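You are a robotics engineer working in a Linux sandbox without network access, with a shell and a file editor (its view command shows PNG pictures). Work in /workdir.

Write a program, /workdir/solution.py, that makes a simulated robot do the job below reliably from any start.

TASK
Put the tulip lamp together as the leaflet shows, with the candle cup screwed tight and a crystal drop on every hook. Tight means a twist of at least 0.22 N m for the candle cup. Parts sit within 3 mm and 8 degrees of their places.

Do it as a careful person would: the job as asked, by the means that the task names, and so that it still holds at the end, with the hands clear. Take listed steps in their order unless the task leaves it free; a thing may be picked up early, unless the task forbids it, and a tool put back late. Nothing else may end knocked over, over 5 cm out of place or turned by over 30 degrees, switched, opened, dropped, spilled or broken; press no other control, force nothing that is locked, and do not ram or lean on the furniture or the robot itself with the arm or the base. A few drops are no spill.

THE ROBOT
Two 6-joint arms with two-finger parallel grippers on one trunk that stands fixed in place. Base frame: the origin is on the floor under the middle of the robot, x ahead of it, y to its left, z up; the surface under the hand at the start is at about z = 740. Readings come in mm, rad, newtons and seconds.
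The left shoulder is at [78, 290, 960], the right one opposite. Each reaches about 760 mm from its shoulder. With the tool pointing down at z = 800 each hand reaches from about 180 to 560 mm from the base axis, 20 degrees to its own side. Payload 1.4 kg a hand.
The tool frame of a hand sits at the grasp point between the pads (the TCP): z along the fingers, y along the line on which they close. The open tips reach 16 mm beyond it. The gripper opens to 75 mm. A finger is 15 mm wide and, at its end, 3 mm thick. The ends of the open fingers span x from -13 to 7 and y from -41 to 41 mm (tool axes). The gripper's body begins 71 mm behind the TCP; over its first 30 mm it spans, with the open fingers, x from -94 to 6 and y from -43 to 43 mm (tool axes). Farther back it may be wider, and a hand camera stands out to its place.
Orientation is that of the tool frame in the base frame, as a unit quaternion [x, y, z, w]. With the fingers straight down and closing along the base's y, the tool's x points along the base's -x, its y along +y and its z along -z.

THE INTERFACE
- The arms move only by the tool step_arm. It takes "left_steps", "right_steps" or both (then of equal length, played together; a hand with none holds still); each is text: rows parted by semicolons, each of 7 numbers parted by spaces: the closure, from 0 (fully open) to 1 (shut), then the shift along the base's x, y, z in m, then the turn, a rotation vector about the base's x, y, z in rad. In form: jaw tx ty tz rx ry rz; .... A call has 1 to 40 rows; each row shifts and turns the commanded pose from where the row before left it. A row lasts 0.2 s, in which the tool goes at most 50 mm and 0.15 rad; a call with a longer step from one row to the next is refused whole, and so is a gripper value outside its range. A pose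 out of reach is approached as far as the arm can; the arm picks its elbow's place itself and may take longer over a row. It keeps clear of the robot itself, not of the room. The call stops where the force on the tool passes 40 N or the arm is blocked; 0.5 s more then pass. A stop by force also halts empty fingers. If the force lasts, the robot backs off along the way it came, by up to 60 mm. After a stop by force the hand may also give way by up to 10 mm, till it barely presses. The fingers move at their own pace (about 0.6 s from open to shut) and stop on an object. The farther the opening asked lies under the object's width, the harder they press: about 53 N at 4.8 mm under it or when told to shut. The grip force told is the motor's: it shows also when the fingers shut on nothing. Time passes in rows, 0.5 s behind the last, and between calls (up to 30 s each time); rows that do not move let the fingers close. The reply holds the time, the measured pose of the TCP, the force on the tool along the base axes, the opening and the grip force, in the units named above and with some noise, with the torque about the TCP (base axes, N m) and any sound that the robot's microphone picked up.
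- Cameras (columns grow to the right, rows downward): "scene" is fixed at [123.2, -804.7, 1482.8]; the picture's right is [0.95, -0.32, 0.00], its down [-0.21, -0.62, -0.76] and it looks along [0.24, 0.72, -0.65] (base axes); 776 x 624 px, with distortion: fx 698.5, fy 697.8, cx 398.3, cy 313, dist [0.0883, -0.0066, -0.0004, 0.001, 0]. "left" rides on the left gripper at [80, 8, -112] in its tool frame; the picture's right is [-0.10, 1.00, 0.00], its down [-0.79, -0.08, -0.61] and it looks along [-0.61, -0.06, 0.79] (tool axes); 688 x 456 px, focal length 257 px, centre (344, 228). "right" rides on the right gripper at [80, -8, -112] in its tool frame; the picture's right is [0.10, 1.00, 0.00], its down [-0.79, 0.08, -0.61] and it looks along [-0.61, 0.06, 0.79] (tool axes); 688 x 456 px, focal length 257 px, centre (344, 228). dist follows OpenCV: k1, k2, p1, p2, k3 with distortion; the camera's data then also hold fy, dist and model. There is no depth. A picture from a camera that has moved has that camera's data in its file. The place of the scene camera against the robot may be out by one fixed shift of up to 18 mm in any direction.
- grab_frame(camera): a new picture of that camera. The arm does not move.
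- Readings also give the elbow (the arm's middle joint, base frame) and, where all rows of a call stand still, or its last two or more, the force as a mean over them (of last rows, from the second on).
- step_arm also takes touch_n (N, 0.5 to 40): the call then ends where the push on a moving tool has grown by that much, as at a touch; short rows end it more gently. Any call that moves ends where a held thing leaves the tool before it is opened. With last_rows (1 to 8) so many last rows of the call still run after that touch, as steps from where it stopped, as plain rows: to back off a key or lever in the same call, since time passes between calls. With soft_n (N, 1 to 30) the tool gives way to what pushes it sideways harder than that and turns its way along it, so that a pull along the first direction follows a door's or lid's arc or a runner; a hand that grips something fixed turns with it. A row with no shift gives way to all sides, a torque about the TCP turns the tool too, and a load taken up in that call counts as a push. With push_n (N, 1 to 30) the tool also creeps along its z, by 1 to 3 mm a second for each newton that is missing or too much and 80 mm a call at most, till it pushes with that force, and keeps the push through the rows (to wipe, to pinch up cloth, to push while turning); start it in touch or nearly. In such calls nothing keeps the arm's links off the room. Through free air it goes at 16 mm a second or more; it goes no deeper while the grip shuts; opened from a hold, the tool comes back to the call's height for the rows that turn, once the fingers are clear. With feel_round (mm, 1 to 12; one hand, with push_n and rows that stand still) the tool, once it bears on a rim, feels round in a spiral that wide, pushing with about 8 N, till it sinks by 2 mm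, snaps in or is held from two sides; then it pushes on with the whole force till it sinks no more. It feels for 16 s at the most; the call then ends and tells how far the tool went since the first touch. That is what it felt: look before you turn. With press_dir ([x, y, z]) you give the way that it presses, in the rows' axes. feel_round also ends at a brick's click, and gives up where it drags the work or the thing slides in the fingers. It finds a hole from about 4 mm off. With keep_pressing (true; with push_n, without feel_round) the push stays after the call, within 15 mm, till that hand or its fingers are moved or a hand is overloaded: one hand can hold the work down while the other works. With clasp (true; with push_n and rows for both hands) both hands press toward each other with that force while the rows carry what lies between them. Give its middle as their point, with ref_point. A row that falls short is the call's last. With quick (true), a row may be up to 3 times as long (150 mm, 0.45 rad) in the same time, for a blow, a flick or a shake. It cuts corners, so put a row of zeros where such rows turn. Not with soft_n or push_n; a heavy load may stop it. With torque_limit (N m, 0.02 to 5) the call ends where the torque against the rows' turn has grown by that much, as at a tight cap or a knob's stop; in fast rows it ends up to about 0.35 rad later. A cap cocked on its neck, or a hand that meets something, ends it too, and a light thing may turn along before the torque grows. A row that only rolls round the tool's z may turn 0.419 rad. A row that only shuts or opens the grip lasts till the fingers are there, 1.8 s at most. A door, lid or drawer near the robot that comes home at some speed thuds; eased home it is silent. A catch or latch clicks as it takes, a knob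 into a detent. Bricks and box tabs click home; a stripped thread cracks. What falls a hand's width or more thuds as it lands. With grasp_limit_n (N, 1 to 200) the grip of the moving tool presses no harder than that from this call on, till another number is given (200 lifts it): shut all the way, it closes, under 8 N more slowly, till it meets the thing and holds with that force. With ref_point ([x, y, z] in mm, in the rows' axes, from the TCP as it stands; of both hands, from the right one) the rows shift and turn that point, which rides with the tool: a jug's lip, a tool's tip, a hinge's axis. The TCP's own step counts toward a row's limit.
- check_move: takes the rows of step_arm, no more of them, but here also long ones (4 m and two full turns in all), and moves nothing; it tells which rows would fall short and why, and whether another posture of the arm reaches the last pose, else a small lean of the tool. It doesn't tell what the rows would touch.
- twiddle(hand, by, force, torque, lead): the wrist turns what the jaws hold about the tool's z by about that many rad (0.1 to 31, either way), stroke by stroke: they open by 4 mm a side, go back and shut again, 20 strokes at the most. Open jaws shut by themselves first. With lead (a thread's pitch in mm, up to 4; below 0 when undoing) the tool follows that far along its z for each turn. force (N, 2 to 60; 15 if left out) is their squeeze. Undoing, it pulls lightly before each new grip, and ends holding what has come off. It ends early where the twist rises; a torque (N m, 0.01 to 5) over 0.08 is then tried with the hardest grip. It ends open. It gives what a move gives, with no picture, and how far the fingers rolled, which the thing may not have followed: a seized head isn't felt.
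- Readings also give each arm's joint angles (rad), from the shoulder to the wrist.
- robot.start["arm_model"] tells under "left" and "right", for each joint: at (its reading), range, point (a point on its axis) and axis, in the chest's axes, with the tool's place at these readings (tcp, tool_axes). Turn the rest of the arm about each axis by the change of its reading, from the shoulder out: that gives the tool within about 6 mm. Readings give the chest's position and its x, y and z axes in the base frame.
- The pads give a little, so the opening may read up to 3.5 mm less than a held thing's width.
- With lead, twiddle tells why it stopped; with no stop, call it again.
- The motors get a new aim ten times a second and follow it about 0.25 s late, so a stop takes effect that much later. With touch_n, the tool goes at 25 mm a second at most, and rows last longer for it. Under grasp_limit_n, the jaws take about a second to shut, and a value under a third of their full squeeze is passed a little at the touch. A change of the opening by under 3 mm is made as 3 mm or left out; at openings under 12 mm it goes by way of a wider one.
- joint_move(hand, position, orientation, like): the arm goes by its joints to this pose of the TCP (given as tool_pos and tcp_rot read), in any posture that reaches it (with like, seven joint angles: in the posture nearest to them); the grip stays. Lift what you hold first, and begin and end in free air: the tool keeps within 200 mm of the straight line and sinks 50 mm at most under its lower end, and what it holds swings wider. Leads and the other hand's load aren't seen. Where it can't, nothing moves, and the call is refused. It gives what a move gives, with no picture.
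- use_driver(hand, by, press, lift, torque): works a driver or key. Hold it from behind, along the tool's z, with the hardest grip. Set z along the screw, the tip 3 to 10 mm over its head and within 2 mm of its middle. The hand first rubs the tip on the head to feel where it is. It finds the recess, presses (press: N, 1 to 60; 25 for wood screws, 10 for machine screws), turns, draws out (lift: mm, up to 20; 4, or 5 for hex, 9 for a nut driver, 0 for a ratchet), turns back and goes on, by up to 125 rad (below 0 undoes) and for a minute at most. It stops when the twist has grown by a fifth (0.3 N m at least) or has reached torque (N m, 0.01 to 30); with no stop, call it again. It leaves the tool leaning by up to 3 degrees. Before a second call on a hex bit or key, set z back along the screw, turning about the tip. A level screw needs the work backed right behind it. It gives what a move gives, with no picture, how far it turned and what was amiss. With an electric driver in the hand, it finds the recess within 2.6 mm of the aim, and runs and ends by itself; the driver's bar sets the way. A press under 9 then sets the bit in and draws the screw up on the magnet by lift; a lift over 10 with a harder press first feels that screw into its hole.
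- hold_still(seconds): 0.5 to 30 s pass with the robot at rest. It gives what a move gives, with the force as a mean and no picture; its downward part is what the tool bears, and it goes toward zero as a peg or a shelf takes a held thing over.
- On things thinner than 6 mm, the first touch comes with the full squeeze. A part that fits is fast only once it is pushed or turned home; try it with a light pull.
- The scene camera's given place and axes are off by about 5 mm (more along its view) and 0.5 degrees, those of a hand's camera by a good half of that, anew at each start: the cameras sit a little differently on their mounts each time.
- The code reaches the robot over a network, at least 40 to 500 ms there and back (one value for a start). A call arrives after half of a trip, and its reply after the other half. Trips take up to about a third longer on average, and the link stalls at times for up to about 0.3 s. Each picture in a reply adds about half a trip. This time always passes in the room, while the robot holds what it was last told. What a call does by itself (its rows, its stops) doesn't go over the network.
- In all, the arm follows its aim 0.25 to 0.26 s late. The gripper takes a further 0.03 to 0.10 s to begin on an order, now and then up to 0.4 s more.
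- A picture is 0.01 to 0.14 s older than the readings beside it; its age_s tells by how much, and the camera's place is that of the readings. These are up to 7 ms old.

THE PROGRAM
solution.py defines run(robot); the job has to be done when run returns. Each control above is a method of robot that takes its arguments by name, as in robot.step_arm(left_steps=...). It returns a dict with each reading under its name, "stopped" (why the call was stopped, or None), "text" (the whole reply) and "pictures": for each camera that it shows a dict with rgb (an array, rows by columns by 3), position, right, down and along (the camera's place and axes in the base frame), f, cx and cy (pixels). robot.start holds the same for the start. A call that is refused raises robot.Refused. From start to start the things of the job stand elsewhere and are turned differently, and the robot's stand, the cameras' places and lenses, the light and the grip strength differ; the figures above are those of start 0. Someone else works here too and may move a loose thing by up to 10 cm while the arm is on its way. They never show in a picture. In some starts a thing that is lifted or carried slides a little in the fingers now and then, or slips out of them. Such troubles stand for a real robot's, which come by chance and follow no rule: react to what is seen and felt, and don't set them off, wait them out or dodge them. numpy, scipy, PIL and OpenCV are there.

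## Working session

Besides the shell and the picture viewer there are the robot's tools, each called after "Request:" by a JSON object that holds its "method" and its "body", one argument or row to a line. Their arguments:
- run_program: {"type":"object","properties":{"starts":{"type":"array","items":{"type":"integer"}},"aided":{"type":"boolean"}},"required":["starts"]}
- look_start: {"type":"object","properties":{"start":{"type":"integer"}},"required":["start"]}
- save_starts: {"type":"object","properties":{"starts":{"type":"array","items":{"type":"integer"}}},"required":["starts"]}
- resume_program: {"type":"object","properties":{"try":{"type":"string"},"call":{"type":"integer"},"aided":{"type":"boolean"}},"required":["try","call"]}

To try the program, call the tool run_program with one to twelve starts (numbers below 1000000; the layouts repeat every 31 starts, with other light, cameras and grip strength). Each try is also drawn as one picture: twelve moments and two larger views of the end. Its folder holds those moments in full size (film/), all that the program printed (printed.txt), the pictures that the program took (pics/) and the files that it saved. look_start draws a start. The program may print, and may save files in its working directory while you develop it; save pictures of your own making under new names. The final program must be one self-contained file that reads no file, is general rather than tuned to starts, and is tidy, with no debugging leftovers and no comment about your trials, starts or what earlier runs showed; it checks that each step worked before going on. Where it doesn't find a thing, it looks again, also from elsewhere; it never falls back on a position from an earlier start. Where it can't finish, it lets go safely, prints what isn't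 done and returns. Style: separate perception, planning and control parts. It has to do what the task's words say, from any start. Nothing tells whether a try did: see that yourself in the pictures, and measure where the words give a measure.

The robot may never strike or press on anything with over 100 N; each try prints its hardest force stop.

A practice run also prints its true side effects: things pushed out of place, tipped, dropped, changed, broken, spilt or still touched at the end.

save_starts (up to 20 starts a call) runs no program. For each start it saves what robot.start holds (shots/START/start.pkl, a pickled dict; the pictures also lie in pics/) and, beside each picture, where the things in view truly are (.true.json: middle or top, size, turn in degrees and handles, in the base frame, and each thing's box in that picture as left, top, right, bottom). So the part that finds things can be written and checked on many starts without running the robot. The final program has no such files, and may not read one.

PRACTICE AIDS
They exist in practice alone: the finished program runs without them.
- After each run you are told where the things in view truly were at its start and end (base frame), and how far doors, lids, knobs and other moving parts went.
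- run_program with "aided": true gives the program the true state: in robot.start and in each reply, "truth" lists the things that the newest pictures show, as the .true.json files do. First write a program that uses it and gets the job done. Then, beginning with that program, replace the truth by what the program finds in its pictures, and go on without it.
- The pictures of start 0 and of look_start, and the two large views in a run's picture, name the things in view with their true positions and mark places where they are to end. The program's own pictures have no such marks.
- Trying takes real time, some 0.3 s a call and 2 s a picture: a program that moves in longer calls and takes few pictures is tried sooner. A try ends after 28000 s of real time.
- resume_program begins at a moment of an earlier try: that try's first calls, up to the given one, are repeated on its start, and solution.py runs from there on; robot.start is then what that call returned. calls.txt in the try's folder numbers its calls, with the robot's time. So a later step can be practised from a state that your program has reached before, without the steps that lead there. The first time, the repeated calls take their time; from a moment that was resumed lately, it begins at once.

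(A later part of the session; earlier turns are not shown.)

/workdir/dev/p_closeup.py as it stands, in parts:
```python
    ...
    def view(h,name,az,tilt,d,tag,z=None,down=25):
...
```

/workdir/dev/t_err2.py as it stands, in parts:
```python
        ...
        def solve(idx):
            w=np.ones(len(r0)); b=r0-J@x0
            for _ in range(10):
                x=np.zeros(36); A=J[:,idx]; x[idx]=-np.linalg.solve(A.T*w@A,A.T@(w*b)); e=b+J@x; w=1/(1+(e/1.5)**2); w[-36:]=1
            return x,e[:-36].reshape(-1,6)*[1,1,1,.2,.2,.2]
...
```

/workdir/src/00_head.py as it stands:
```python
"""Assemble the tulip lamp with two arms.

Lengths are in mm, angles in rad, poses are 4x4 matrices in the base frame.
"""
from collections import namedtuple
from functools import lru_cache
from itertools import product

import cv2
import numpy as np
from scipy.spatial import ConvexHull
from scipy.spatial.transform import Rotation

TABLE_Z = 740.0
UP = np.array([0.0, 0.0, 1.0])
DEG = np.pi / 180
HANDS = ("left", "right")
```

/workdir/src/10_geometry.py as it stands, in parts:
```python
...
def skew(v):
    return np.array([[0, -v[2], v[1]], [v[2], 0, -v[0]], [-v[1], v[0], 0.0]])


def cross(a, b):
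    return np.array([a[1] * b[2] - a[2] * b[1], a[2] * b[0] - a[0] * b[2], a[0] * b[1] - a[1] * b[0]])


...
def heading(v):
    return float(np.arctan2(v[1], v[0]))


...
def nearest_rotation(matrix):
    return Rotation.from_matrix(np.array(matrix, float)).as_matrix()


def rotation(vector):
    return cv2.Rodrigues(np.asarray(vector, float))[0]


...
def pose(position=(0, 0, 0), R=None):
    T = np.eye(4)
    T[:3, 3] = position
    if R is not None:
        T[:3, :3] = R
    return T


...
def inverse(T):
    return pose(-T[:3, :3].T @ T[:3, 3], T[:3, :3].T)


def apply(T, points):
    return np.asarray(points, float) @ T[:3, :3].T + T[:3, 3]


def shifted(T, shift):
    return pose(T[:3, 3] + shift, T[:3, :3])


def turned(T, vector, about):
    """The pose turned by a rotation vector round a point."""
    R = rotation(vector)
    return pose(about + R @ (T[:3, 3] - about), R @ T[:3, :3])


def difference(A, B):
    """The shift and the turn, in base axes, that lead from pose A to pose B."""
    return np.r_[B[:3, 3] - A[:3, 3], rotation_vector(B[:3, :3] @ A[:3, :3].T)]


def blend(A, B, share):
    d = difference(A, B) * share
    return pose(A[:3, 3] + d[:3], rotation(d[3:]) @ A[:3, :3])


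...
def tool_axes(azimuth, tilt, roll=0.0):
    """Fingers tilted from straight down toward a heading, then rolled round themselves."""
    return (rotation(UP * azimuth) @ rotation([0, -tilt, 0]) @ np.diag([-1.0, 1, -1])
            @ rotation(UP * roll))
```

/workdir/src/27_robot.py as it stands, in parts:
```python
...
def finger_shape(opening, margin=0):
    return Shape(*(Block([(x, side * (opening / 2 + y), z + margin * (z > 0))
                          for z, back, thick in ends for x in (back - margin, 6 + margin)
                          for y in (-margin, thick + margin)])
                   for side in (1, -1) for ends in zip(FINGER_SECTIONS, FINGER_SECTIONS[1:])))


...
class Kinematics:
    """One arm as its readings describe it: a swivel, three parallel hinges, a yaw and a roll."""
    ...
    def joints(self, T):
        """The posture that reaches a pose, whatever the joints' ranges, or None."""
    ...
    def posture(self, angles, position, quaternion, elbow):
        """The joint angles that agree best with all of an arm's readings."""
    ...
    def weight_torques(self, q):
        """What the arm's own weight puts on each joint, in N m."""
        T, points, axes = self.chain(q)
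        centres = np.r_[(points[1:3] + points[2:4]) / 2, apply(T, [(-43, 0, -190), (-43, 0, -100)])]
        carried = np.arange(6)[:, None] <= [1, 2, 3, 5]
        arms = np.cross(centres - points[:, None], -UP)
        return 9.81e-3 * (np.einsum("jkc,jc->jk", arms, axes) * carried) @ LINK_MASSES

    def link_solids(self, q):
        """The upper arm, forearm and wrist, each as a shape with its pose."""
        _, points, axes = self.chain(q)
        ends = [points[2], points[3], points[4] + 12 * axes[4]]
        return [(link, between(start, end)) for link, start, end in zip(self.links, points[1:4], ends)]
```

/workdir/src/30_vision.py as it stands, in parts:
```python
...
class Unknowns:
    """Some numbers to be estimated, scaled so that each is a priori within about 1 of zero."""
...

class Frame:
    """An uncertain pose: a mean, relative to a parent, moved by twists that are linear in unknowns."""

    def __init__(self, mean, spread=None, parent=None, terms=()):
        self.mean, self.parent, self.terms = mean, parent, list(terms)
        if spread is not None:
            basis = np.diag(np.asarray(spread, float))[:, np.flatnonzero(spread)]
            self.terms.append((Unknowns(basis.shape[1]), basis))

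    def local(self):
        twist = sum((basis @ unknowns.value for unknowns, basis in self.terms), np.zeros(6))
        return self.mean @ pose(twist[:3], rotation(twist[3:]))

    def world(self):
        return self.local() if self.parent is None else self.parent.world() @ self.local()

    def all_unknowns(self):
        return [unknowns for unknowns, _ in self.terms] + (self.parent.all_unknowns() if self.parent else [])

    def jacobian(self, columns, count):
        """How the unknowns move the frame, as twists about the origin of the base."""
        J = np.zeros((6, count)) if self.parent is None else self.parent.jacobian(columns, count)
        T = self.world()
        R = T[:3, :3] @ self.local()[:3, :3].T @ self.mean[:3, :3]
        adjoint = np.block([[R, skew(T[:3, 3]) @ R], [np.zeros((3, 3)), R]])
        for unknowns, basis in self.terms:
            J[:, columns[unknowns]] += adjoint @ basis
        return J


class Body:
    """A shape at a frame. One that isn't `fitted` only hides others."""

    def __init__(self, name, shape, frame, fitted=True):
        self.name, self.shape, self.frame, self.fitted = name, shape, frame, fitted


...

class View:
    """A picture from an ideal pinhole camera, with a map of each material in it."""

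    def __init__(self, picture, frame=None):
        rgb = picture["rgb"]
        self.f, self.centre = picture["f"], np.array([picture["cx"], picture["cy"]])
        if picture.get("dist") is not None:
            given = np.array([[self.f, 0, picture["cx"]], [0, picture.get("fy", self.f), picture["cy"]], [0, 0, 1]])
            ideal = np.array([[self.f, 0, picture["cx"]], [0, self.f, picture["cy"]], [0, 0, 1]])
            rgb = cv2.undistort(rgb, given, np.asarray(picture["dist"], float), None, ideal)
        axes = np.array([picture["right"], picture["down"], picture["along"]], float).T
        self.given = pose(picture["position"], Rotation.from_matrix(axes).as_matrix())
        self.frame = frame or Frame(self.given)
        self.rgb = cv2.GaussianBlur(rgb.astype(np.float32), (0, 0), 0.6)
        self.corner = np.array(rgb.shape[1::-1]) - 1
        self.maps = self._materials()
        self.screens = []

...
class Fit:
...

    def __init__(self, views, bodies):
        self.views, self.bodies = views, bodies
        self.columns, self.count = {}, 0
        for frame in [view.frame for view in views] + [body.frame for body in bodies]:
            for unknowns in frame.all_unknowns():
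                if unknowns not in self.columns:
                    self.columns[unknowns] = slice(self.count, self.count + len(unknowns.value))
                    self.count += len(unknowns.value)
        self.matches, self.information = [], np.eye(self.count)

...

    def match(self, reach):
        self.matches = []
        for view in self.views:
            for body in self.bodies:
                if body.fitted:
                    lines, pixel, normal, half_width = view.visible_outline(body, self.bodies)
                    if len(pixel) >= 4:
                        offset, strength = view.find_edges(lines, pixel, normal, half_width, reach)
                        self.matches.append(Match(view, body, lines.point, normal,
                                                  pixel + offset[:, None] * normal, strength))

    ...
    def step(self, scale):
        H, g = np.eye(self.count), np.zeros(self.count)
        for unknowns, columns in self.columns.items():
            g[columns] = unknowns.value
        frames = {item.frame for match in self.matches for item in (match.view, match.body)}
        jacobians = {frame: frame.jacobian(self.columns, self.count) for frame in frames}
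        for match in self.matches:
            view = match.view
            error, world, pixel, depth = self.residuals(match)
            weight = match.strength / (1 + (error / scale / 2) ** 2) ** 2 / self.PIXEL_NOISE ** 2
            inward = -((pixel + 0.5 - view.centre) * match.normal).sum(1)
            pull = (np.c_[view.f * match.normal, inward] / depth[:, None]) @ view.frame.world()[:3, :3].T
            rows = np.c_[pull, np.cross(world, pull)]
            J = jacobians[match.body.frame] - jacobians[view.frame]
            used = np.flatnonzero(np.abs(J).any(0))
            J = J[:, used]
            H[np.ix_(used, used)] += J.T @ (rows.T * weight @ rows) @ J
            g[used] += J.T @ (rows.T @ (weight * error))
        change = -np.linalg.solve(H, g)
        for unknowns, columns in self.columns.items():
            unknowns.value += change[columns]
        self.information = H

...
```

```bash
cd /workdir; python3 - <<'E'
p='/workdir/src/30_vision.py'; s=open(p).read()
a=s.index('class Frame:'); b=s.index('class Body:')
s=s[:a]+'''class Belief:
    """A joint Gaussian over the unknowns that outlast a picture."""

    def __init__(self):
        self.unknowns, self.covariance = [], np.zeros((0, 0))


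class Frame:
    """An uncertain pose: a mean, relative to a parent, moved by a twist that is linear in unknowns."""

    def __init__(self, mean, spread=(0,) * 6, parent=None, axes=None):
        self.seat(mean, spread, parent, axes)

    def seat(self, mean, spread, parent=None, axes=None):
        """Begin anew from this mean. The spread is of shifts and turns in `axes`, else in its own."""
        self.mean, self.parent = mean, parent
        self.basis = np.diag(np.asarray(spread, float))[:, np.flatnonzero(spread)]
        if axes is not None:
            self.basis = adjoint(inverse(mean) @ axes) @ self.basis
        self.unknowns = Unknowns(self.basis.shape[1])

    def local(self):
        twist = self.basis @ self.unknowns.value
        return self.mean @ pose(twist[:3], rotation(twist[3:]))

    def world(self):
        return self.local() if self.parent is None else self.parent.world() @ self.local()

    def all_unknowns(self):
        return [self.unknowns] + (self.parent.all_unknowns() if self.parent else [])

    def jacobian(self, columns, count):
        """How the unknowns move the frame, as twists about the origin of the base."""
        J = np.zeros((6, count)) if self.parent is None else self.parent.jacobian(columns, count)
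        T = self.world()
        R = T[:3, :3] @ self.local()[:3, :3].T @ self.mean[:3, :3]
        J[:, columns[self.unknowns]] += adjoint(pose(T[:3, 3], R)) @ self.basis
        return J


'''+s[b:]
s=s.replace('''        axes = np.array([picture["right"], picture["down"], picture["along"]], float).T
        self.given = pose(picture["position"], Rotation.from_matrix(axes).as_matrix())
        self.frame = frame or Frame(self.given)
''','''        self.frame = frame or Frame(camera_pose(picture))
''').replace('''class View:''','''def camera_pose(picture):
    axes = np.transpose([picture["right"], picture["down"], picture["along"]])
    return pose(picture["position"], nearest_rotation(axes))


class View:''')
a=s.index('    def __init__(self, views, bodies):'); b=s.index('    def match(self, reach):')
s=s[:a]+'''    def __init__(self, views, bodies, belief=None):
        self.views, self.bodies = views, bodies
        self.belief = belief or Belief()
        frames = [item.frame for view in views for item in [view] + view.screens] + [body.frame for body in bodies]
        self.columns, self.count = {}, 0
        for unknowns in self.belief.unknowns + [u for frame in frames for u in frame.all_unknowns()]:
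            if unknowns not in self.columns:
                self.columns[unknowns] = slice(self.count, self.count + len(unknowns.value))
                self.count += len(unknowns.value)
        known = len(self.belief.covariance)
        self.initial = self.values()
        self.prior_mean = np.r_[self.initial[:known], np.zeros(self.count - known)]
        self.prior = np.eye(self.count)
        self.prior[:known, :known] = np.linalg.inv(self.belief.covariance)
        self.matches, self.information = [], self.prior

    def values(self):
        return np.concatenate([unknowns.value for unknowns in self.columns])

    def assign(self, values):
        for unknowns, columns in self.columns.items():
            unknowns.value = values[columns].copy()

    def undo(self):
        self.assign(self.initial)

    def commit(self, lasting):
        """Leave what was learnt about these unknowns in the belief."""
        kept = [unknowns for unknowns in self.columns if unknowns in lasting]
        index = np.concatenate([np.arange(self.count)[self.columns[unknowns]] for unknowns in kept])
        self.belief.unknowns, self.belief.covariance = kept, np.linalg.inv(self.information)[np.ix_(index, index)]

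    def run(self, reaches=(8, 5, 3, 2)):
        for reach in reaches:
            self.match(reach)
            for scale in (0.5, 0.3, 0.2):
                self.step(max(scale * reach, 0.5))
        return self

'''+s[b:]
s=s.replace('''        H, g = np.eye(self.count), np.zeros(self.count)
        for unknowns, columns in self.columns.items():
            g[columns] = unknowns.value
''','''        H, g = self.prior.copy(), self.prior @ (self.values() - self.prior_mean)
''').replace('''        change = -np.linalg.solve(H, g)
        for unknowns, columns in self.columns.items():
            unknowns.value += change[columns]
''','''        self.assign(self.values() - np.linalg.solve(H, g))
''')
open(p,'w').write(s)
p='/workdir/src/10_geometry.py'; s=open(p).read()
s=s.replace('''def apply(T, points):''','''def adjoint(T):
    """Carries a twist (shift, turn) from a frame's own axes and origin into those of its parent."""
    result = np.zeros((6, 6))
    result[:3, :3] = result[3:, 3:] = T[:3, :3]
    result[:3, 3:] = skew(T[:3, 3]) @ T[:3, :3]
    return result


def apply(T, points):''')
open(p,'w').write(s)
E
cat > src/33_calibration.py <<'E'
# ======================================================================
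# Perception: where an arm truly is
# ======================================================================

class Calibration:
    """How an arm's stand, joints and camera differ from what the readings say."""

    SAG = np.array([0, 0.001, 0.001, 0.012, 0.012, 0])          # rad per N m
    SAG_SPREAD = np.array([0, 0.001, 0.001, 0.005, 0.005, 0])
    OFFSET_SPREAD = 0.03

    def __init__(self, kinematics, first_picture):
        self.kinematics = kinematics
        self.stand = Frame(np.eye(4), (6, 6, 6, 0.01, 0.01, 0.01), axes=pose(kinematics.points[0]))
        self.unknowns = Unknowns(10)
        self.mount = Frame(inverse(kinematics.start_tool) @ camera_pose(first_picture),
                           (2.5, 2.5, 2.5, 0.006, 0.006, 0.006))

    def lasting(self):
        return [self.unknowns, self.stand.unknowns, self.mount.unknowns]

    def joint_model(self, q):
        """The true joint angles at a reading, as a mean and their change with the unknowns."""
        torques = self.kinematics.weight_torques(q)
        return q + self.SAG * torques, np.c_[self.OFFSET_SPREAD * np.eye(6), np.diag(self.SAG_SPREAD * torques)[:, 1:5]]

    def true_joints(self, q):
        mean, basis = self.joint_model(q)
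        return mean + basis @ self.unknowns.value

    def true_tool(self, q):
        return self.stand.world() @ self.kinematics.forward(self.true_joints(q))

    def reading_for(self, T):
        """The joint readings at which the tool truly has this pose, or None."""
        true = q = self.kinematics.joints(inverse(self.stand.world()) @ T)
        if true is not None:
            for _ in range(2):
                q = q + true - self.true_joints(q)
        return q

    def camera_frame(self, tool):
        frame = copy(self.mount)
        frame.parent = tool
        return frame


class ToolFrame:
    """The tool's pose at one reading, as it depends on the calibration."""

    def __init__(self, calibration, q):
        self.calibration = calibration
        self.mean, self.basis = calibration.joint_model(q)
        self._key = self._chain = None

    def chain(self):
        key = self.calibration.unknowns.value.tobytes()
        if key != self._key:
            self._key = key
            self._chain = self.calibration.kinematics.chain(self.mean + self.basis @ self.calibration.unknowns.value)
        return self._chain

    def world(self):
        return self.calibration.stand.world() @ self.chain()[0]

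    def all_unknowns(self):
        return [self.calibration.unknowns, self.calibration.stand.unknowns]

    def jacobian(self, columns, count):
        _, points, axes = self.chain()
        J = self.calibration.stand.jacobian(columns, count)
        J[:, columns[self.calibration.unknowns]] += np.c_[np.cross(points, axes), axes].T @ self.basis
        return J


class Hand:
    """What is known of one arm now: its readings, its true pose and what it holds."""

    PLAY = np.array([0.6, 0.6, 0.6, 0.0025, 0.0025, 0.0025])    # what the calibration leaves open

    def __init__(self, name, start):
        self.name = name
        self.side = 1 if name == "left" else -1
        self.kinematics = Kinematics(start["arm_model"][name], np.array(start["chest position"]))
        self.calibration = Calibration(self.kinematics, start["pictures"][name])
        self.frame = Frame(np.eye(4))
        self.held = None
        self.q = self.opening = None
        self.read(start)

    def read(self, reply):
        angles, position, quaternion, elbow, self.opening = (
            reply[f"{self.name}_{key}"] for key in ("joint angles", "tool_pos", "tcp_rot", "elbow", "opening"))
        q = self.kinematics.posture(angles, position, quaternion, elbow)
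        kept = 0.0 if self.q is None else np.exp(-np.abs(q - self.q).max() / 0.5)
        play = np.eye(4) if self.q is None else blend(np.eye(4), self.frame.parent.local(), kept)
        self.q = q
        self.frame.parent = Frame(play, self.PLAY, ToolFrame(self.calibration, q))

    def tool(self):
        return self.frame.world()

    def tool_at(self, q):
        return self.calibration.true_tool(q) @ self.frame.parent.local()

    def posture_for(self, T):
        return self.calibration.reading_for(T @ inverse(self.frame.parent.local()))

    def base(self):
        return self.kinematics.points[0]

    def screens(self, opening=None):
        """The parts of the hand that may hide things from a camera."""
        fingers = finger_shape(round(self.opening if opening is None else opening), 3)
        return [Body(self.name, shape, self.frame.parent, fitted=False) for shape in (fingers, PALM)]

    def link_screens(self):
        solids = self.kinematics.link_solids(self.calibration.true_joints(self.q)) + [(STALK, self.tool())]
        return [Body(self.name, shape, Frame(T), fitted=False) for shape, T in solids]


E
sed -i 's/^from functools import lru_cache/from copy import copy\nfrom functools import lru_cache/' src/00_head.py
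cat > src/60_control.py <<'E'
# ======================================================================
# Control: moving joints that are soft and stick
# ======================================================================

class Trouble(Exception):
    """A step didn't work out."""


class Drive:
    """Commands one arm, leading each joint by what its friction swallows."""

    SLACK = np.array([0.0072, 0.008, 0.007, 0.012, 0.0135, 0.0105])     # rad, at no load
    SLACK_PER_TORQUE = np.array([0, 0.0016, 0.0015, 0.008, 0.004, 0])   # rad per N m
    DROOP_PER_TORQUE = np.array([0, 0.00045, 0.00055, 0.002, 0.002, 0])

    def __init__(self, hand):
        self.hand = hand
        self.command = hand.q.copy()
        self.closure = 1 - hand.opening / FULL_OPENING
        self.sense = np.zeros(6)        # the side of its slack on which each joint is driven
        self.bias = np.zeros(6)
        self.extra_slack = np.zeros(6)

    def lead(self, q):
        torques = self.hand.kinematics.weight_torques(q)
        slack = self.SLACK + self.SLACK_PER_TORQUE * np.abs(torques) + self.extra_slack
        return self.bias + self.sense * slack - self.DROOP_PER_TORQUE * torques

    def rows(self, postures, origin):
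        """The rows that take the arm through these postures, as (closure, shift, turn)."""
        forward = self.hand.kinematics.forward
        rows, before = [], forward(self.command)
        for q in postures:
            change = np.where(np.abs(q - origin) > 0.0003, q - origin, 0)
            self.sense = np.where(change == 0, self.sense, np.sign(change))
            origin = origin + change
            self.command = q + self.lead(q)
            step = difference(before, forward(self.command))
            pieces = int(max(np.linalg.norm(step[:3]) / 49, np.linalg.norm(step[3:]) / 0.148)) + 1
            rows += [np.r_[self.closure, step[:3] / 1000, step[3:]] / np.r_[1, [pieces] * 6]] * pieces
            before = forward(self.command)
        return rows

    def still(self, count):
        return [np.r_[self.closure, np.zeros(6)]] * count

    def learn(self, goal, sense_before, start):
        """Take the miss of a free move into the friction's model."""
        miss = np.clip(goal - self.hand.q, -0.02, 0.02)
        reversal = (self.sense * sense_before < 0) & (np.abs(goal - start).max() < 0.1)
        self.bias = np.clip(self.bias + np.where(reversal, 0.5, 1) * miss, -0.08, 0.08)
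        self.extra_slack = np.clip(self.extra_slack + reversal * 0.5 * miss * self.sense, -0.006, 0.012)


class Motion:
    """Plays paths on the robot and keeps the hands' readings fresh."""

    def __init__(self, robot, hands):
        self.robot, self.hands = robot, hands
        self.drives = {hand: Drive(hand) for hand in hands}
        self.reply = robot.start

    def _take(self, reply):
        self.reply = reply
        for hand in self.hands:
            hand.read(reply)
        return reply

    def _send(self, hand, rows, **options):
        for first in range(0, len(rows), 40):
            text = "; ".join(" ".join(f"{x:.7f}" for x in row) for row in rows[first:first + 40])
            reply = self._take(self.robot.step_arm(**{f"{hand.name}_steps": text}, **options))
            if reply["stopped"]:
                self.forget_command(hand)
                return reply["stopped"]
        return None

    def forget_command(self, hand):
        """After a call that ended where it chose to, take the command to be where the arm is."""
        drive = self.drives[hand]
        drive.command, drive.sense, drive.bias = hand.q.copy(), np.zeros(6), np.zeros(6)

    def follow(self, hand, path, speed=150.0, free=True, rest=2, **options):
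        """Go through postures at about this speed in mm/s. Returns why the call stopped, or None."""
        drive, start = self.drives[hand], hand.q
        sense = drive.sense
        rows = drive.rows(timed(hand.kinematics, [start] + list(path), speed), start) + drive.still(rest)
        stopped = self._send(hand, rows, **options)
        if free and not stopped:
            drive.learn(path[-1], sense, start)
        return stopped

    def miss(self, hand, q):
        """How far the tool is from where a posture has it, a turn counting as on a lever of 100 mm."""
        d = difference(hand.kinematics.forward(hand.q), hand.kinematics.forward(q))
        return max(np.linalg.norm(d[:3]), 100 * np.linalg.norm(d[3:]))

    def settle(self, hand, q, tolerance, tries=4):
        for _ in range(tries):
            if self.miss(hand, q) < tolerance or self.follow(hand, [q], 60.0, rest=1):
                break
        return self.miss(hand, q) < tolerance

    def jaws(self, hand, opening, force=None):
        drive = self.drives[hand]
        drive.closure = float(np.clip(1 - opening / FULL_OPENING, 0, 1))
        options = {} if force is None else {"grasp_limit_n": force}
        self._send(hand, drive.still(2), **options)

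    def wait(self, seconds):
        return self._take(self.robot.hold_still(seconds=seconds))


def timed(kinematics, path, speed, row_time=0.2):
    """Postures a row apart along a path, easing in and out."""
    path = np.array(path)
    poses = [kinematics.forward(q) for q in path]
    steps = np.array([difference(a, b) for a, b in zip(poses, poses[1:])])
    lengths = np.max([np.linalg.norm(steps[:, :3], axis=1), 220 * np.linalg.norm(steps[:, 3:], axis=1),
                      220 * np.abs(np.diff(path, axis=0)).max(1)], axis=0) + 1e-6
    way = np.r_[0, np.cumsum(lengths)]
    count = int(way[-1] / (speed * row_time)) + 1
    ease = [0.3, 0.7] if count > 2 else []
    pace = np.array(ease + [1.0] * (count - len(ease)) + ease[::-1])
    stops = np.cumsum(pace) / pace.sum() * way[-1]
    return np.transpose([np.interp(stops, way, joint) for joint in path.T])


E
cat > build.sh <<'E'
#!/bin/bash
# build.sh [dev files...]: concatenates the sources (and optional dev code) into solution.py
cd /workdir
python3 - "$@" <<'P'
import sys,glob
parts=[open(f).read().strip('\n') for f in sorted(glob.glob('src/*.py'))+sys.argv[1:]]
open('solution.py','w').write('\n\n\n'.join(parts)+'\n')
P
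python3 -m py_compile solution.py && rm -rf __pycache__ && wc -l solution.py
E
chmod +x build.sh
cat > dev/p_ctl.py <<'E'
def run(robot):
    np.set_printoptions(precision=1,suppress=True,linewidth=200)
    hands=[Hand(h,robot.start) for h in HANDS]; M=Motion(robot,hands); rng=np.random.default_rng(1)
    for hand,p,tilt in ((hands[0],(400,200,990),20),(hands[1],(520,-150,1000),55),(hands[0],(330,250,960),0)):
        K=hand.kinematics; T=pose(p,tool_axes(heading(p-hand.base()),tilt*DEG)); q=K.joints(T)
        M.follow(hand,list(np.linspace(hand.q,q,8)[1:])); o=[M.miss(hand,q)]
        for k in range(3): M.settle(hand,q,0.01,1); o.append(M.miss(hand,q))
        print('far',np.array(o),M.drives[hand].bias*1e3,M.reply['clock'])
        for n in range(8):
            d=rng.normal(size=6)*[1,1,1,.005,.005,.005]*(1 if n<5 else 4); T=turned(shifted(T,d[:3]),d[3:],T[:3,3]); q=K.joints(T); o=[M.miss(hand,q)]
            for k in range(3): M.settle(hand,q,0.01,1); o.append(M.miss(hand,q))
            print('  ',np.array(o),M.drives[hand].extra_slack*1e3)
        for dz,speed in ((-30,20),(30,20),(-30,40),(30,40)):
            path=[K.joints(shifted(T,UP*dz*s)) for s in np.arange(1,7)/6]; T=shifted(T,UP*dz)
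            M.follow(hand,path,speed,rest=0); print('   line',difference(T,K.forward(hand.q))*[1,1,1,100,100,100])
E
./build.sh dev/p_ctl.py
```

```text
1104 solution.py
```

Request:
{"method": "run_program", "body": {
  "starts": [7,12],
  "aided": true
}}

```text
start 7: the program ran to its end; ended at 119 s after 96 calls; force stops 0; side effects: none; picture: runs/010_start7/film.png
truly, at the start (base frame, mm): lamp foot middle [650.0, -17.0, 816.0], turned -24.0 degrees; lamp stem middle [627.0, 142.0, 790.0], turned 60.0 degrees; drip dish middle [437.0, -23.0, 747.0], turned -48.0 degrees; crystal drop middle [470.0, -192.0, 782.0], turned -15.0 degrees; crystal drop middle [451.0, -259.0, 782.0], turned -15.0 degrees; crystal drop middle [433.0, -327.0, 782.0], turned -15.0 degrees; crystal drop middle [537.0, -210.0, 782.0], turned -15.0 degrees; crystal drop middle [519.0, -278.0, 782.0], turned -15.0 degrees; crystal drop middle [500.0, -345.0, 782.0], turned -15.0 degrees; stub candle middle [565.0, 290.0, 780.0], turned 99.0 degrees; tulip shade middle [336.0, 252.0, 801.0], turned 8.0 degrees; candle cup middle [458.0, 201.0, 760.0], turned 23.0 degrees; prism rack middle [485.0, -269.0, 754.0], turned -105.0 degrees; candle block middle [460.0, 340.0, 752.0], turned -90.0 degrees
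truly, at the end (base frame, mm): lamp foot middle [650.0, -17.0, 816.0], turned -24.0 degrees; lamp stem middle [627.0, 142.0, 790.0], turned 60.0 degrees; drip dish middle [437.0, -23.0, 747.0], turned -48.0 degrees; crystal drop middle [470.0, -192.0, 782.0], turned -15.0 degrees; crystal drop middle [451.0, -259.0, 782.0], turned -15.0 degrees; crystal drop middle [433.0, -327.0, 782.0], turned -15.0 degrees; crystal drop middle [537.0, -210.0, 782.0], turned -15.0 degrees; crystal drop middle [519.0, -278.0, 782.0], turned -15.0 degrees; crystal drop middle [500.0, -345.0, 782.0], turned -15.0 degrees; tulip shade middle [336.0, 252.0, 801.0], turned 8.0 degrees; candle cup middle [458.0, 201.0, 760.0], turned 23.0 degrees; candle block middle [460.0, 340.0, 752.0], turned -90.0 degrees; prism rack middle [485.0, -269.0, 754.0], turned -105.0 degrees; leaflet middle [789.0, -393.0, 873.0], turned -95.0 degrees
far [1.2 0.8 2.9 2.7] [-2.   2.9 -0.8 -2.2  5.6  3.6] 6.0
   [2.8 0.7 1.  0.9] [-2.3 -1.6  1.8  0.1 -3.9 -1.7]
   [1.5 1.5 0.9 1.7] [-4.2 -1.6  2.  -2.4 -5.3 -1.2]
   [2.3 0.3 1.8 1.5] [-3.9 -1.6  0.1 -2.3 -6.  -2.4]
   [2.1 1.9 0.4 1.7] [-3.9 -0.8  0.1 -2.3 -6.  -1.4]
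   [2.  0.6 1.7 1.1] [-4.8  2.3  3.7  0.5 -5.   1.4]
   [9.8 2.5 1.7 1. ] [-2.4  0.5  4.1 -0.9 -4.9  0.7]
   [6.6 1.2 1.8 0.9] [-4.  -2.5  2.8 -0.6 -4.7  1. ]
   [3.2 1.1 1.1 0.6] [-4.8 -2.8  3.3 -1.4 -3.7  0.9]
   line [-1.2 -0.7  0.3 -0.   0.4 -0.3]
   line [ 1.8  1.2 -2.3  0.6 -0.6 -0.2]
   line [-1.4 -1.6 -0.  -0.4  0.5  0.7]
   line [ 2.1  0.3  1.3  0.3 -0.8 -0.6]
far [3.2 3.1 1.7 1.6] [ 0.1 -0.6  6.1  0.2  1.  -1. ] 47.5
   [1.8 3.6 0.9 2.2] [-3.3 -1.6  1.7 -3.1 -0.9 -4.3]
   [2.  1.4 2.4 1.5] [-5.4 -1.6 -0.5 -6.  -3.4 -5.2]
   [2.5 1.  0.9 0.9] [-5.3 -0.9 -0.3 -5.3 -3.4 -4.8]
   [2.5 2.6 0.9 0.4] [-5.3 -0.9  0.7 -5.3 -2.5 -3.4]
   [1.4 1.4 1.1 0.7] [-5.3 -0.9  2.9 -3.6 -1.2 -3.2]
   [4.1 0.8 1.9 0.6] [-4.3 -0.9  2.8 -6.  -0.1 -2.8]
   [5.  3.5 2.1 0.7] [-5.  -2.1  3.2 -5.8 -1.2 -2.2]
   [5.1 3.  1.2 3.5] [-3.5 -0.6  0.7 -1.5 -0.8 -1.5]
   line [ 0.7 -0.3  2.3  0.1 -0.4 -0.5]
   line [-1.3 -0.2 -4.4 -0.5  0.4  0.3]
   line [ 1.2  0.6  3.8  0.6 -0.5 -0.1]
   line [-0.5  0.3 -3.3 -0.8  0.6  0.1]
far [2.4 1.2 2.5 1.7] [-2.8 -1.4  4.7  2.2  0.1  1.5] 86.1
   [3.  2.  1.5 1.6] [-4.2 -4.1  2.7 -1.4 -6.  -0. ]
   [1.7 0.7 1.2 0.3] [-4.8 -4.1  2.9 -2.5 -6.  -0.3]
   [1.6 1.2 1.9 1.3] [-5.8 -1.8  4.4 -2.5 -6.  -1.5]
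   [2.  1.8 1.6 1.1] [-5.8 -4.1  3.8 -3.1 -6.  -2.5]
   [3.9 1.  3.5 5.5] [-5.8 -2.7 -1.6 -3.7 -6.  -4. ]
   [2.7 1.4 1.2 1.1] [-3.3 -3.5 -0.6 -3.1 -6.  -5.2]
   [2.6 1.  1.  0.8] [-4.1 -0.   1.9 -0.5 -4.1 -1.1]
   [6.  2.  2.3 1.4] [-4.1 -2.  -0.4 -2.6 -3.7  0.7]
   line [ 1.1  0.2  2.5 -0.2 -0.3 -0.5]
   line [ 0.2 -0.6 -3.8  0.3  0.  -0.1]
   line [-0.1 -0.8  3.8 -0.6 -0.1 -0. ]
   line [-0.1 -0.2 -3.9  0.3  0.3  0.5]

start 12: the program ran to its end; ended at 150 s after 96 calls; force stops 0; side effects: none; picture: runs/010_start12/film.png
truly, at the start (base frame, mm): lamp foot middle [543.0, -15.0, 816.0], turned -105.0 degrees; lamp stem middle [378.0, 201.0, 790.0], turned 13.0 degrees; drip dish middle [361.0, -30.0, 747.0], turned 23.0 degrees; crystal drop middle [385.0, -200.0, 782.0], turned -19.0 degrees; crystal drop middle [362.0, -266.0, 782.0], turned -19.0 degrees; crystal drop middle [339.0, -332.0, 782.0], turned -19.0 degrees; crystal drop middle [451.0, -223.0, 782.0], turned -19.0 degrees; crystal drop middle [428.0, -289.0, 782.0], turned -19.0 degrees; crystal drop middle [405.0, -355.0, 782.0], turned -19.0 degrees; stub candle middle [642.0, 12.0, 780.0], turned 172.0 degrees; tulip shade middle [641.0, 184.0, 801.0], turned 107.0 degrees; candle cup middle [368.0, 313.0, 760.0], turned -29.0 degrees; prism rack middle [395.0, -278.0, 754.0], turned -109.0 degrees; candle block middle [460.0, 340.0, 752.0], turned -90.0 degrees
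truly, at the end (base frame, mm): lamp foot middle [543.0, -15.0, 816.0], turned -105.0 degrees; lamp stem middle [378.0, 201.0, 790.0], turned 13.0 degrees; drip dish middle [361.0, -30.0, 747.0], turned 23.0 degrees; crystal drop middle [385.0, -200.0, 782.0], turned -19.0 degrees; crystal drop middle [362.0, -266.0, 782.0], turned -19.0 degrees; crystal drop middle [339.0, -332.0, 782.0], turned -19.0 degrees; crystal drop middle [451.0, -223.0, 782.0], turned -19.0 degrees; crystal drop middle [428.0, -289.0, 782.0], turned -19.0 degrees; crystal drop middle [405.0, -355.0, 782.0], turned -19.0 degrees; stub candle middle [642.0, 12.0, 780.0], turned 172.0 degrees; tulip shade middle [641.0, 184.0, 801.0], turned 107.0 degrees; candle cup middle [368.0, 313.0, 760.0], turned -29.0 degrees; candle block middle [460.0, 340.0, 752.0], turned -90.0 degrees; prism rack middle [395.0, -278.0, 754.0], turned -109.0 degrees; leaflet middle [794.0, -349.0, 873.0], turned -94.0 degrees
far [1.6 2.9 1.1 1.9] [-1.7 -0.9  1.4  0.5 -2.1 -4. ] 6.9
   [2.1 1.6 1.7 0.9] [-2.9  2.8  1.7 -1.4 -5.7 -0.7]
   [1.6 2.5 0.9 0.8] [-4.5  1.   1.7 -2.  -5.2 -2.5]
   [0.8 2.  2.6 3. ] [-5.7  0.6 -2.2 -3.3 -5.2 -2.4]
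   [3.6 2.9 1.2 3.3] [-4.7 -5.5  2.1 -4.4 -5.2 -2.2]
   [4.7 1.9 0.8 0.7] [-4.7 -5.1  0.1 -4.8 -5.6 -1.7]
   [10.2  3.   1.6  1. ] [-4.2 -1.8 -0.3 -3.9 -5.8 -1.3]
   [7.3 0.5 0.5 1.2] [-4.5 -1.8 -0.3 -3.6 -4.5 -1.3]
   [4.4 2.  1.6 2.5] [-4.5 -0.7  2.9 -3.6 -3.1 -2.2]
   line [ 0.3  0.6 -1.   0.1 -0.3  0.2]
   line [ 0.4 -1.5 -2.  -0.5 -0.1 -0.5]
   line [-2.   1.5 -0.9  0.5  0.6  0.4]
   line [ 3.3 -1.6  4.2 -0.5 -1.4 -0.6]
far [2.9 2.8 2.5 2.4] [-1.3 -1.6 -1.4 -2.9  2.5 -1.4] 57.4
   [2.5 2.6 1.1 5.4] [-4.8  2.   1.6 -3.1 -1.7 -1.4]
   [4.6 2.  0.8 1.1] [-4.8  2.1  2.  -3.5 -2.6 -1.4]
   [1.8 0.8 0.7 1.8] [-4.8  2.1  3.8 -5.  -3.9 -1. ]
   [3.3 1.9 1.3 4. ] [-4.8  2.   4.6 -4.9 -3.4 -1. ]
   [4.3 3.  1.7 2.9] [-4.8  2.   4.6 -5.6 -3.4  0.6]
   [5.6 1.7 1.1 2.1] [-3.8  0.7  2.9 -4.8 -6.   0.9]
   [4.7 2.3 1.8 0.8] [-3.8  0.6  4.3 -4.8 -6.  -0.5]
   [5.3 3.2 0.8 2.6] [-3.9  4.   5.2 -4.9 -2.  -0.2]
   line [ 0.4  0.6 -1.9 -0.5  0.7  0.5]
   line [ 1.6 -0.5  3.8  0.6 -1.1 -0.3]
   line [-1.8  1.1 -4.3 -0.6  1.5  0.1]
   line [ 1.1  0.7  2.7  0.6 -1.7  0.7]
far [3.  1.3 0.7 0.6] [-4.7 -3.5  3.8 -4.7 -0.  -0.1] 107.3
   [1.8 2.2 2.1 2.3] [-5.4 -0.2 -0.2 -1.  -5.1 -0.6]
   [2.3 1.6 1.2 2. ] [-5.4  1.5  2.2 -1.1 -5.6 -0.3]
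   [2.3 0.9 1.1 1. ] [-5.4 -3.4 -1.2 -4.2 -6.  -0.3]
   [1.7 1.2 0.7 1.3] [-5.4 -1.7 -1.5 -4.2 -6.  -4.1]
   [2.8 1.7 1.4 0.9] [-5.4 -0.7 -0.4 -2.7 -6.  -3.3]
   [6.6 1.7 1.2 1.6] [-1.5 -1.1  0.3 -1.4 -2.  -3.3]
   [3.  1.3 0.6 1.7] [-3.4  0.4  2.  -1.8 -2.9 -2.6]
   [5.3 2.6 1.2 0.8] [-3.4  0.4 -0.4 -0.5 -3.5 -2.6]
   line [ 0.9 -0.7  1.  -0.  -0.9 -0.3]
   line [ 0.4  0.3 -1.3  0.2  0.6 -0.1]
   line [-0.8 -0.9  3.  -0.3 -0.1 -0.1]
   line [ 1.1  1.3 -2.7  0.4 -0.1  0.3]
```

```bash
cd /workdir; cat > dev/p_id.py <<'E'
import pickle
def run(robot):
    hands=[Hand(h,robot.start) for h in HANDS]; M=Motion(robot,hands); rng=np.random.default_rng(1); log=[]
    for hand,p,tilt in ((hands[0],(400,200,990),20),(hands[1],(520,-250,1040),55)):
        K=hand.kinematics; q=K.joints(pose(p,tool_axes(heading(p-hand.base()),tilt*DEG)))
        M.follow(hand,list(np.linspace(hand.q,q,8)[1:]))
    q0=[h.q.copy() for h in hands]; cmd=[M.drives[h].command.copy() for h in hands]
    def send(tag,offsets):
        a={}
        for i,h in enumerate(hands):
            rows=[]
            for o in offsets:
                d=difference(h.kinematics.forward(cmd[i]),h.kinematics.forward(q0[i]+o)); cmd[i]=q0[i]+o
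                rows.append('0 '+' '.join('%.7f'%x for x in np.r_[d[:3]/1000,d[3:]]))
            a[h.name+'_steps']=';'.join(rows)
        r=M._take(robot.step_arm(**a)); log.append((tag,r['clock'],np.array(offsets),[h.q-q for h,q in zip(hands,q0)]))
    sg=np.array([1,1,-1,1,1,1.])
    for x in list(np.arange(10,40,2.))+list(np.arange(38,-26,-2.)): send('ramp',[sg*x/1000])
    o=sg*-.024
    for n in (1,4):
        for k in range(24):
            o2=np.clip(o+rng.choice([-1,1],6)*rng.uniform(0.003,0.05,6),-.06,.06)
            send('step%d'%n,list(np.linspace(o,o2,n+1)[1:])); o=o2
            send('hold',[o])
    pickle.dump(log,open('id.pkl','wb'))
E
./build.sh dev/p_id.py
```

```text
1114 solution.py
```

Request:
{"method": "run_program", "body": {
  "starts": [7],
  "aided": true
}}

```text
start 7: the program ran to its end; ended at 140 s after 145 calls; force stops 0; side effects: none; picture: runs/011_start7/film.png
truly, at the start (base frame, mm): lamp foot middle [650.0, -17.0, 816.0], turned -24.0 degrees; lamp stem middle [627.0, 142.0, 790.0], turned 60.0 degrees; drip dish middle [437.0, -23.0, 747.0], turned -48.0 degrees; crystal drop middle [470.0, -192.0, 782.0], turned -15.0 degrees; crystal drop middle [451.0, -259.0, 782.0], turned -15.0 degrees; crystal drop middle [433.0, -327.0, 782.0], turned -15.0 degrees; crystal drop middle [537.0, -210.0, 782.0], turned -15.0 degrees; crystal drop middle [519.0, -278.0, 782.0], turned -15.0 degrees; crystal drop middle [500.0, -345.0, 782.0], turned -15.0 degrees; stub candle middle [565.0, 290.0, 780.0], turned 99.0 degrees; tulip shade middle [336.0, 252.0, 801.0], turned 8.0 degrees; candle cup middle [458.0, 201.0, 760.0], turned 23.0 degrees; prism rack middle [485.0, -269.0, 754.0], turned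 -105.0 degrees; candle block middle [460.0, 340.0, 752.0], turned -90.0 degrees
truly, at the end (base frame, mm): lamp foot middle [650.0, -17.0, 816.0], turned -24.0 degrees; lamp stem middle [627.0, 142.0, 790.0], turned 60.0 degrees; drip dish middle [437.0, -23.0, 747.0], turned -48.0 degrees; crystal drop middle [470.0, -192.0, 782.0], turned -15.0 degrees; crystal drop middle [451.0, -259.0, 782.0], turned -15.0 degrees; crystal drop middle [433.0, -327.0, 782.0], turned -15.0 degrees; crystal drop middle [537.0, -210.0, 782.0], turned -15.0 degrees; crystal drop middle [519.0, -278.0, 782.0], turned -15.0 degrees; crystal drop middle [500.0, -345.0, 782.0], turned -15.0 degrees; tulip shade middle [336.0, 252.0, 801.0], turned 8.0 degrees; candle cup middle [458.0, 201.0, 760.0], turned 23.0 degrees; candle block middle [460.0, 340.0, 752.0], turned -90.0 degrees; prism rack middle [485.0, -269.0, 754.0], turned -105.0 degrees; leaflet middle [789.0, -393.0, 873.0], turned -95.0 degrees
```

```bash
cd /workdir; cat > /tmp/a.py <<'E'
import pickle,glob,numpy as np,cv2
L=pickle.load(open(sorted(glob.glob('/workdir/runs/*/id.pkl'))[-1],'rb'))
im=np.full((6*200,1500,3),255,np.uint8)
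for j in range(6):
    y0=100+200*j; cv2.line(im,(0,y0),(1500,y0),(200,200,200),1)
    for g in (-20,-10,10,20): cv2.line(im,(0,y0-4*g),(1500,y0-4*g),(235,235,235),1)
    for i,col in enumerate(((255,0,0),(0,0,255))):
        P=[(10+10*k,int(y0-4000*(l[2][-1][j]-l[3][i][j]))) for k,l in enumerate(L)]
        cv2.polylines(im,[np.array(P)],False,col,1,cv2.LINE_AA)
        for p,l in zip(P,L): cv2.circle(im,p,2,col,-1 if l[0]!='hold' else 1)
cv2.imwrite('/workdir/view/m1.png',im)
E
python3 /tmp/a.py
```

```text
(no output)
```

View /workdir/view/m1.png

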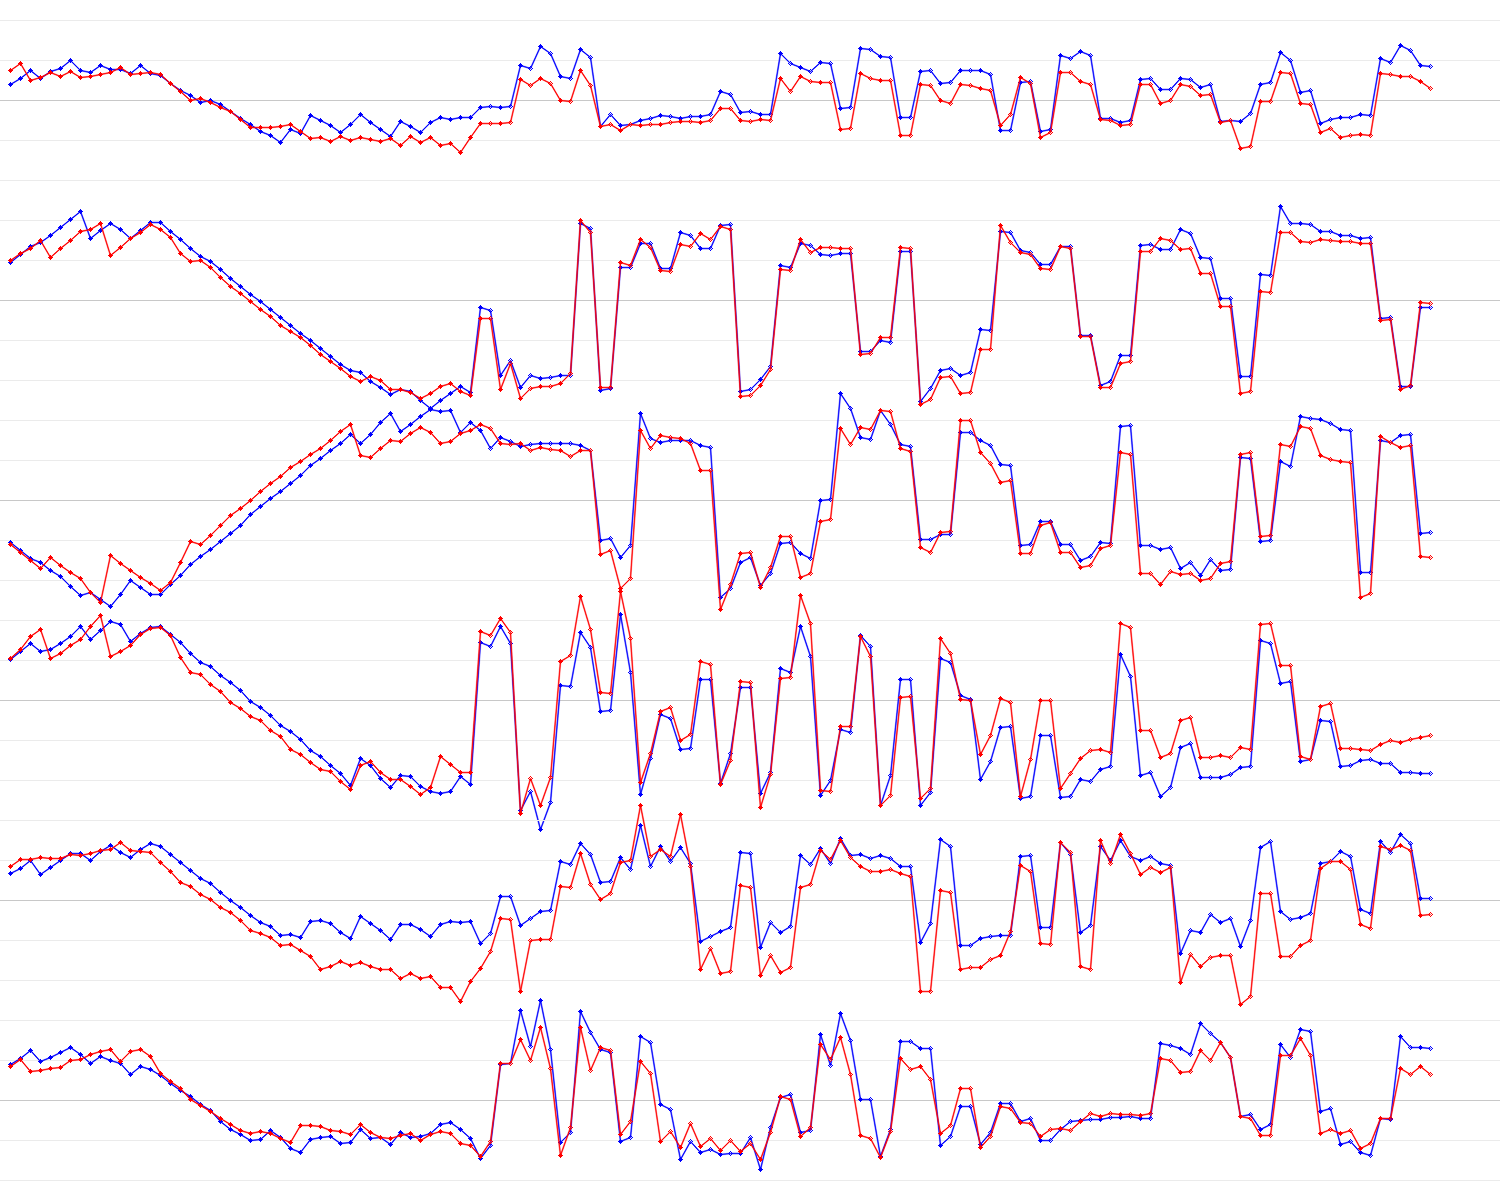

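```bash
cd /workdir
cat > dev/p_id2.py <<'E'
import pickle
def run(robot):
    np.set_printoptions(precision=1,suppress=True,linewidth=200)
    hands=[Hand(h,robot.start) for h in HANDS]; M=Motion(robot,hands); rng=np.random.default_rng(1); log=[]
    Ts=[]
    for hand,p,tilt in ((hands[0],(400,150,950),15),(hands[1],(470,-150,960),58)):
        K=hand.kinematics; Ts.append(pose(p,tool_axes(heading(p-hand.base()),tilt*DEG))); q=K.joints(Ts[-1])
        M.follow(hand,list(np.linspace(hand.q,q,8)[1:]))
    D=[M.drives[h] for h in hands]
    def send(seqs):
        a={}
        for i,h in enumerate(hands):
            rows=[]
            for c in seqs[i]:
                d=difference(h.kinematics.forward(D[i].command),h.kinematics.forward(c)); D[i].command=c
                rows.append('0 '+' '.join('%.7f'%x for x in np.r_[d[:3]/1000,d[3:]]))
            a[h.name+'_steps']=';'.join(rows)
        M._take(robot.step_arm(**a))
    # pattern: list of (share of back-off m, share of slack)
    pats={'A':(0.012,[(-1,-1),(-1,-1),(0,1),(0,1),(0,1)]),
          'B':(0.012,[(-1,-1),(-1,-1),(-.5,1),(0,1),(0,1),(0,1)]),
          'C':(0.025,[(-1,-1),(-1,-1),(-.6,1),(-.25,1),(0,1),(0,1),(0,1)]),
          'D':(0.012,[(-1,-1),(-1,-1),(0,1),(0,1),(0,0)]),
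          'E':(0.025,[(-1,-1),(-1,-1),(-.5,1),(0,1),(0,1),(0,0)])}
    for name,(m,pat) in pats.items():
        c=[np.zeros(6),np.zeros(6)]; out=[[],[]]
        for it in range(12):
            if it in(0,4,8): G=[shifted(T,rng.normal(size=3)*1.5) for T in Ts]
            seqs=[];Q=[]
            for i,h in enumerate(hands):
                K=h.kinematics; q=K.joints(G[i]); Q.append(q); s=np.sign(K.joints(shifted(Ts[i],(0,1,-5)))-K.joints(Ts[i]))
                D[i].bias[:]=0; D[i].extra_slack[:]=0; D[i].sense=np.zeros(6); mid=D[i].lead(q); D[i].sense=s; sl=D[i].lead(q)-mid
                seqs.append([q+mid+c[i]+a*m*s+b*sl for a,b in pat])
            send(seqs)
            for i,h in enumerate(hands):
                c[i]+=(Q[i]-h.q)*(1 if it==0 else .7); d=difference(G[i],h.kinematics.forward(h.q)); out[i].append(np.linalg.norm(d[:3])); log.append((name,i,it,d,Q[i]-h.q,c[i].copy()))
        for i in (0,1): print(name,i,np.array(out[i]),c[i]*1e3)
    pickle.dump(log,open('id2.pkl','wb'))
E
./build.sh dev/p_id2.py
```

```text
1127 solution.py
```

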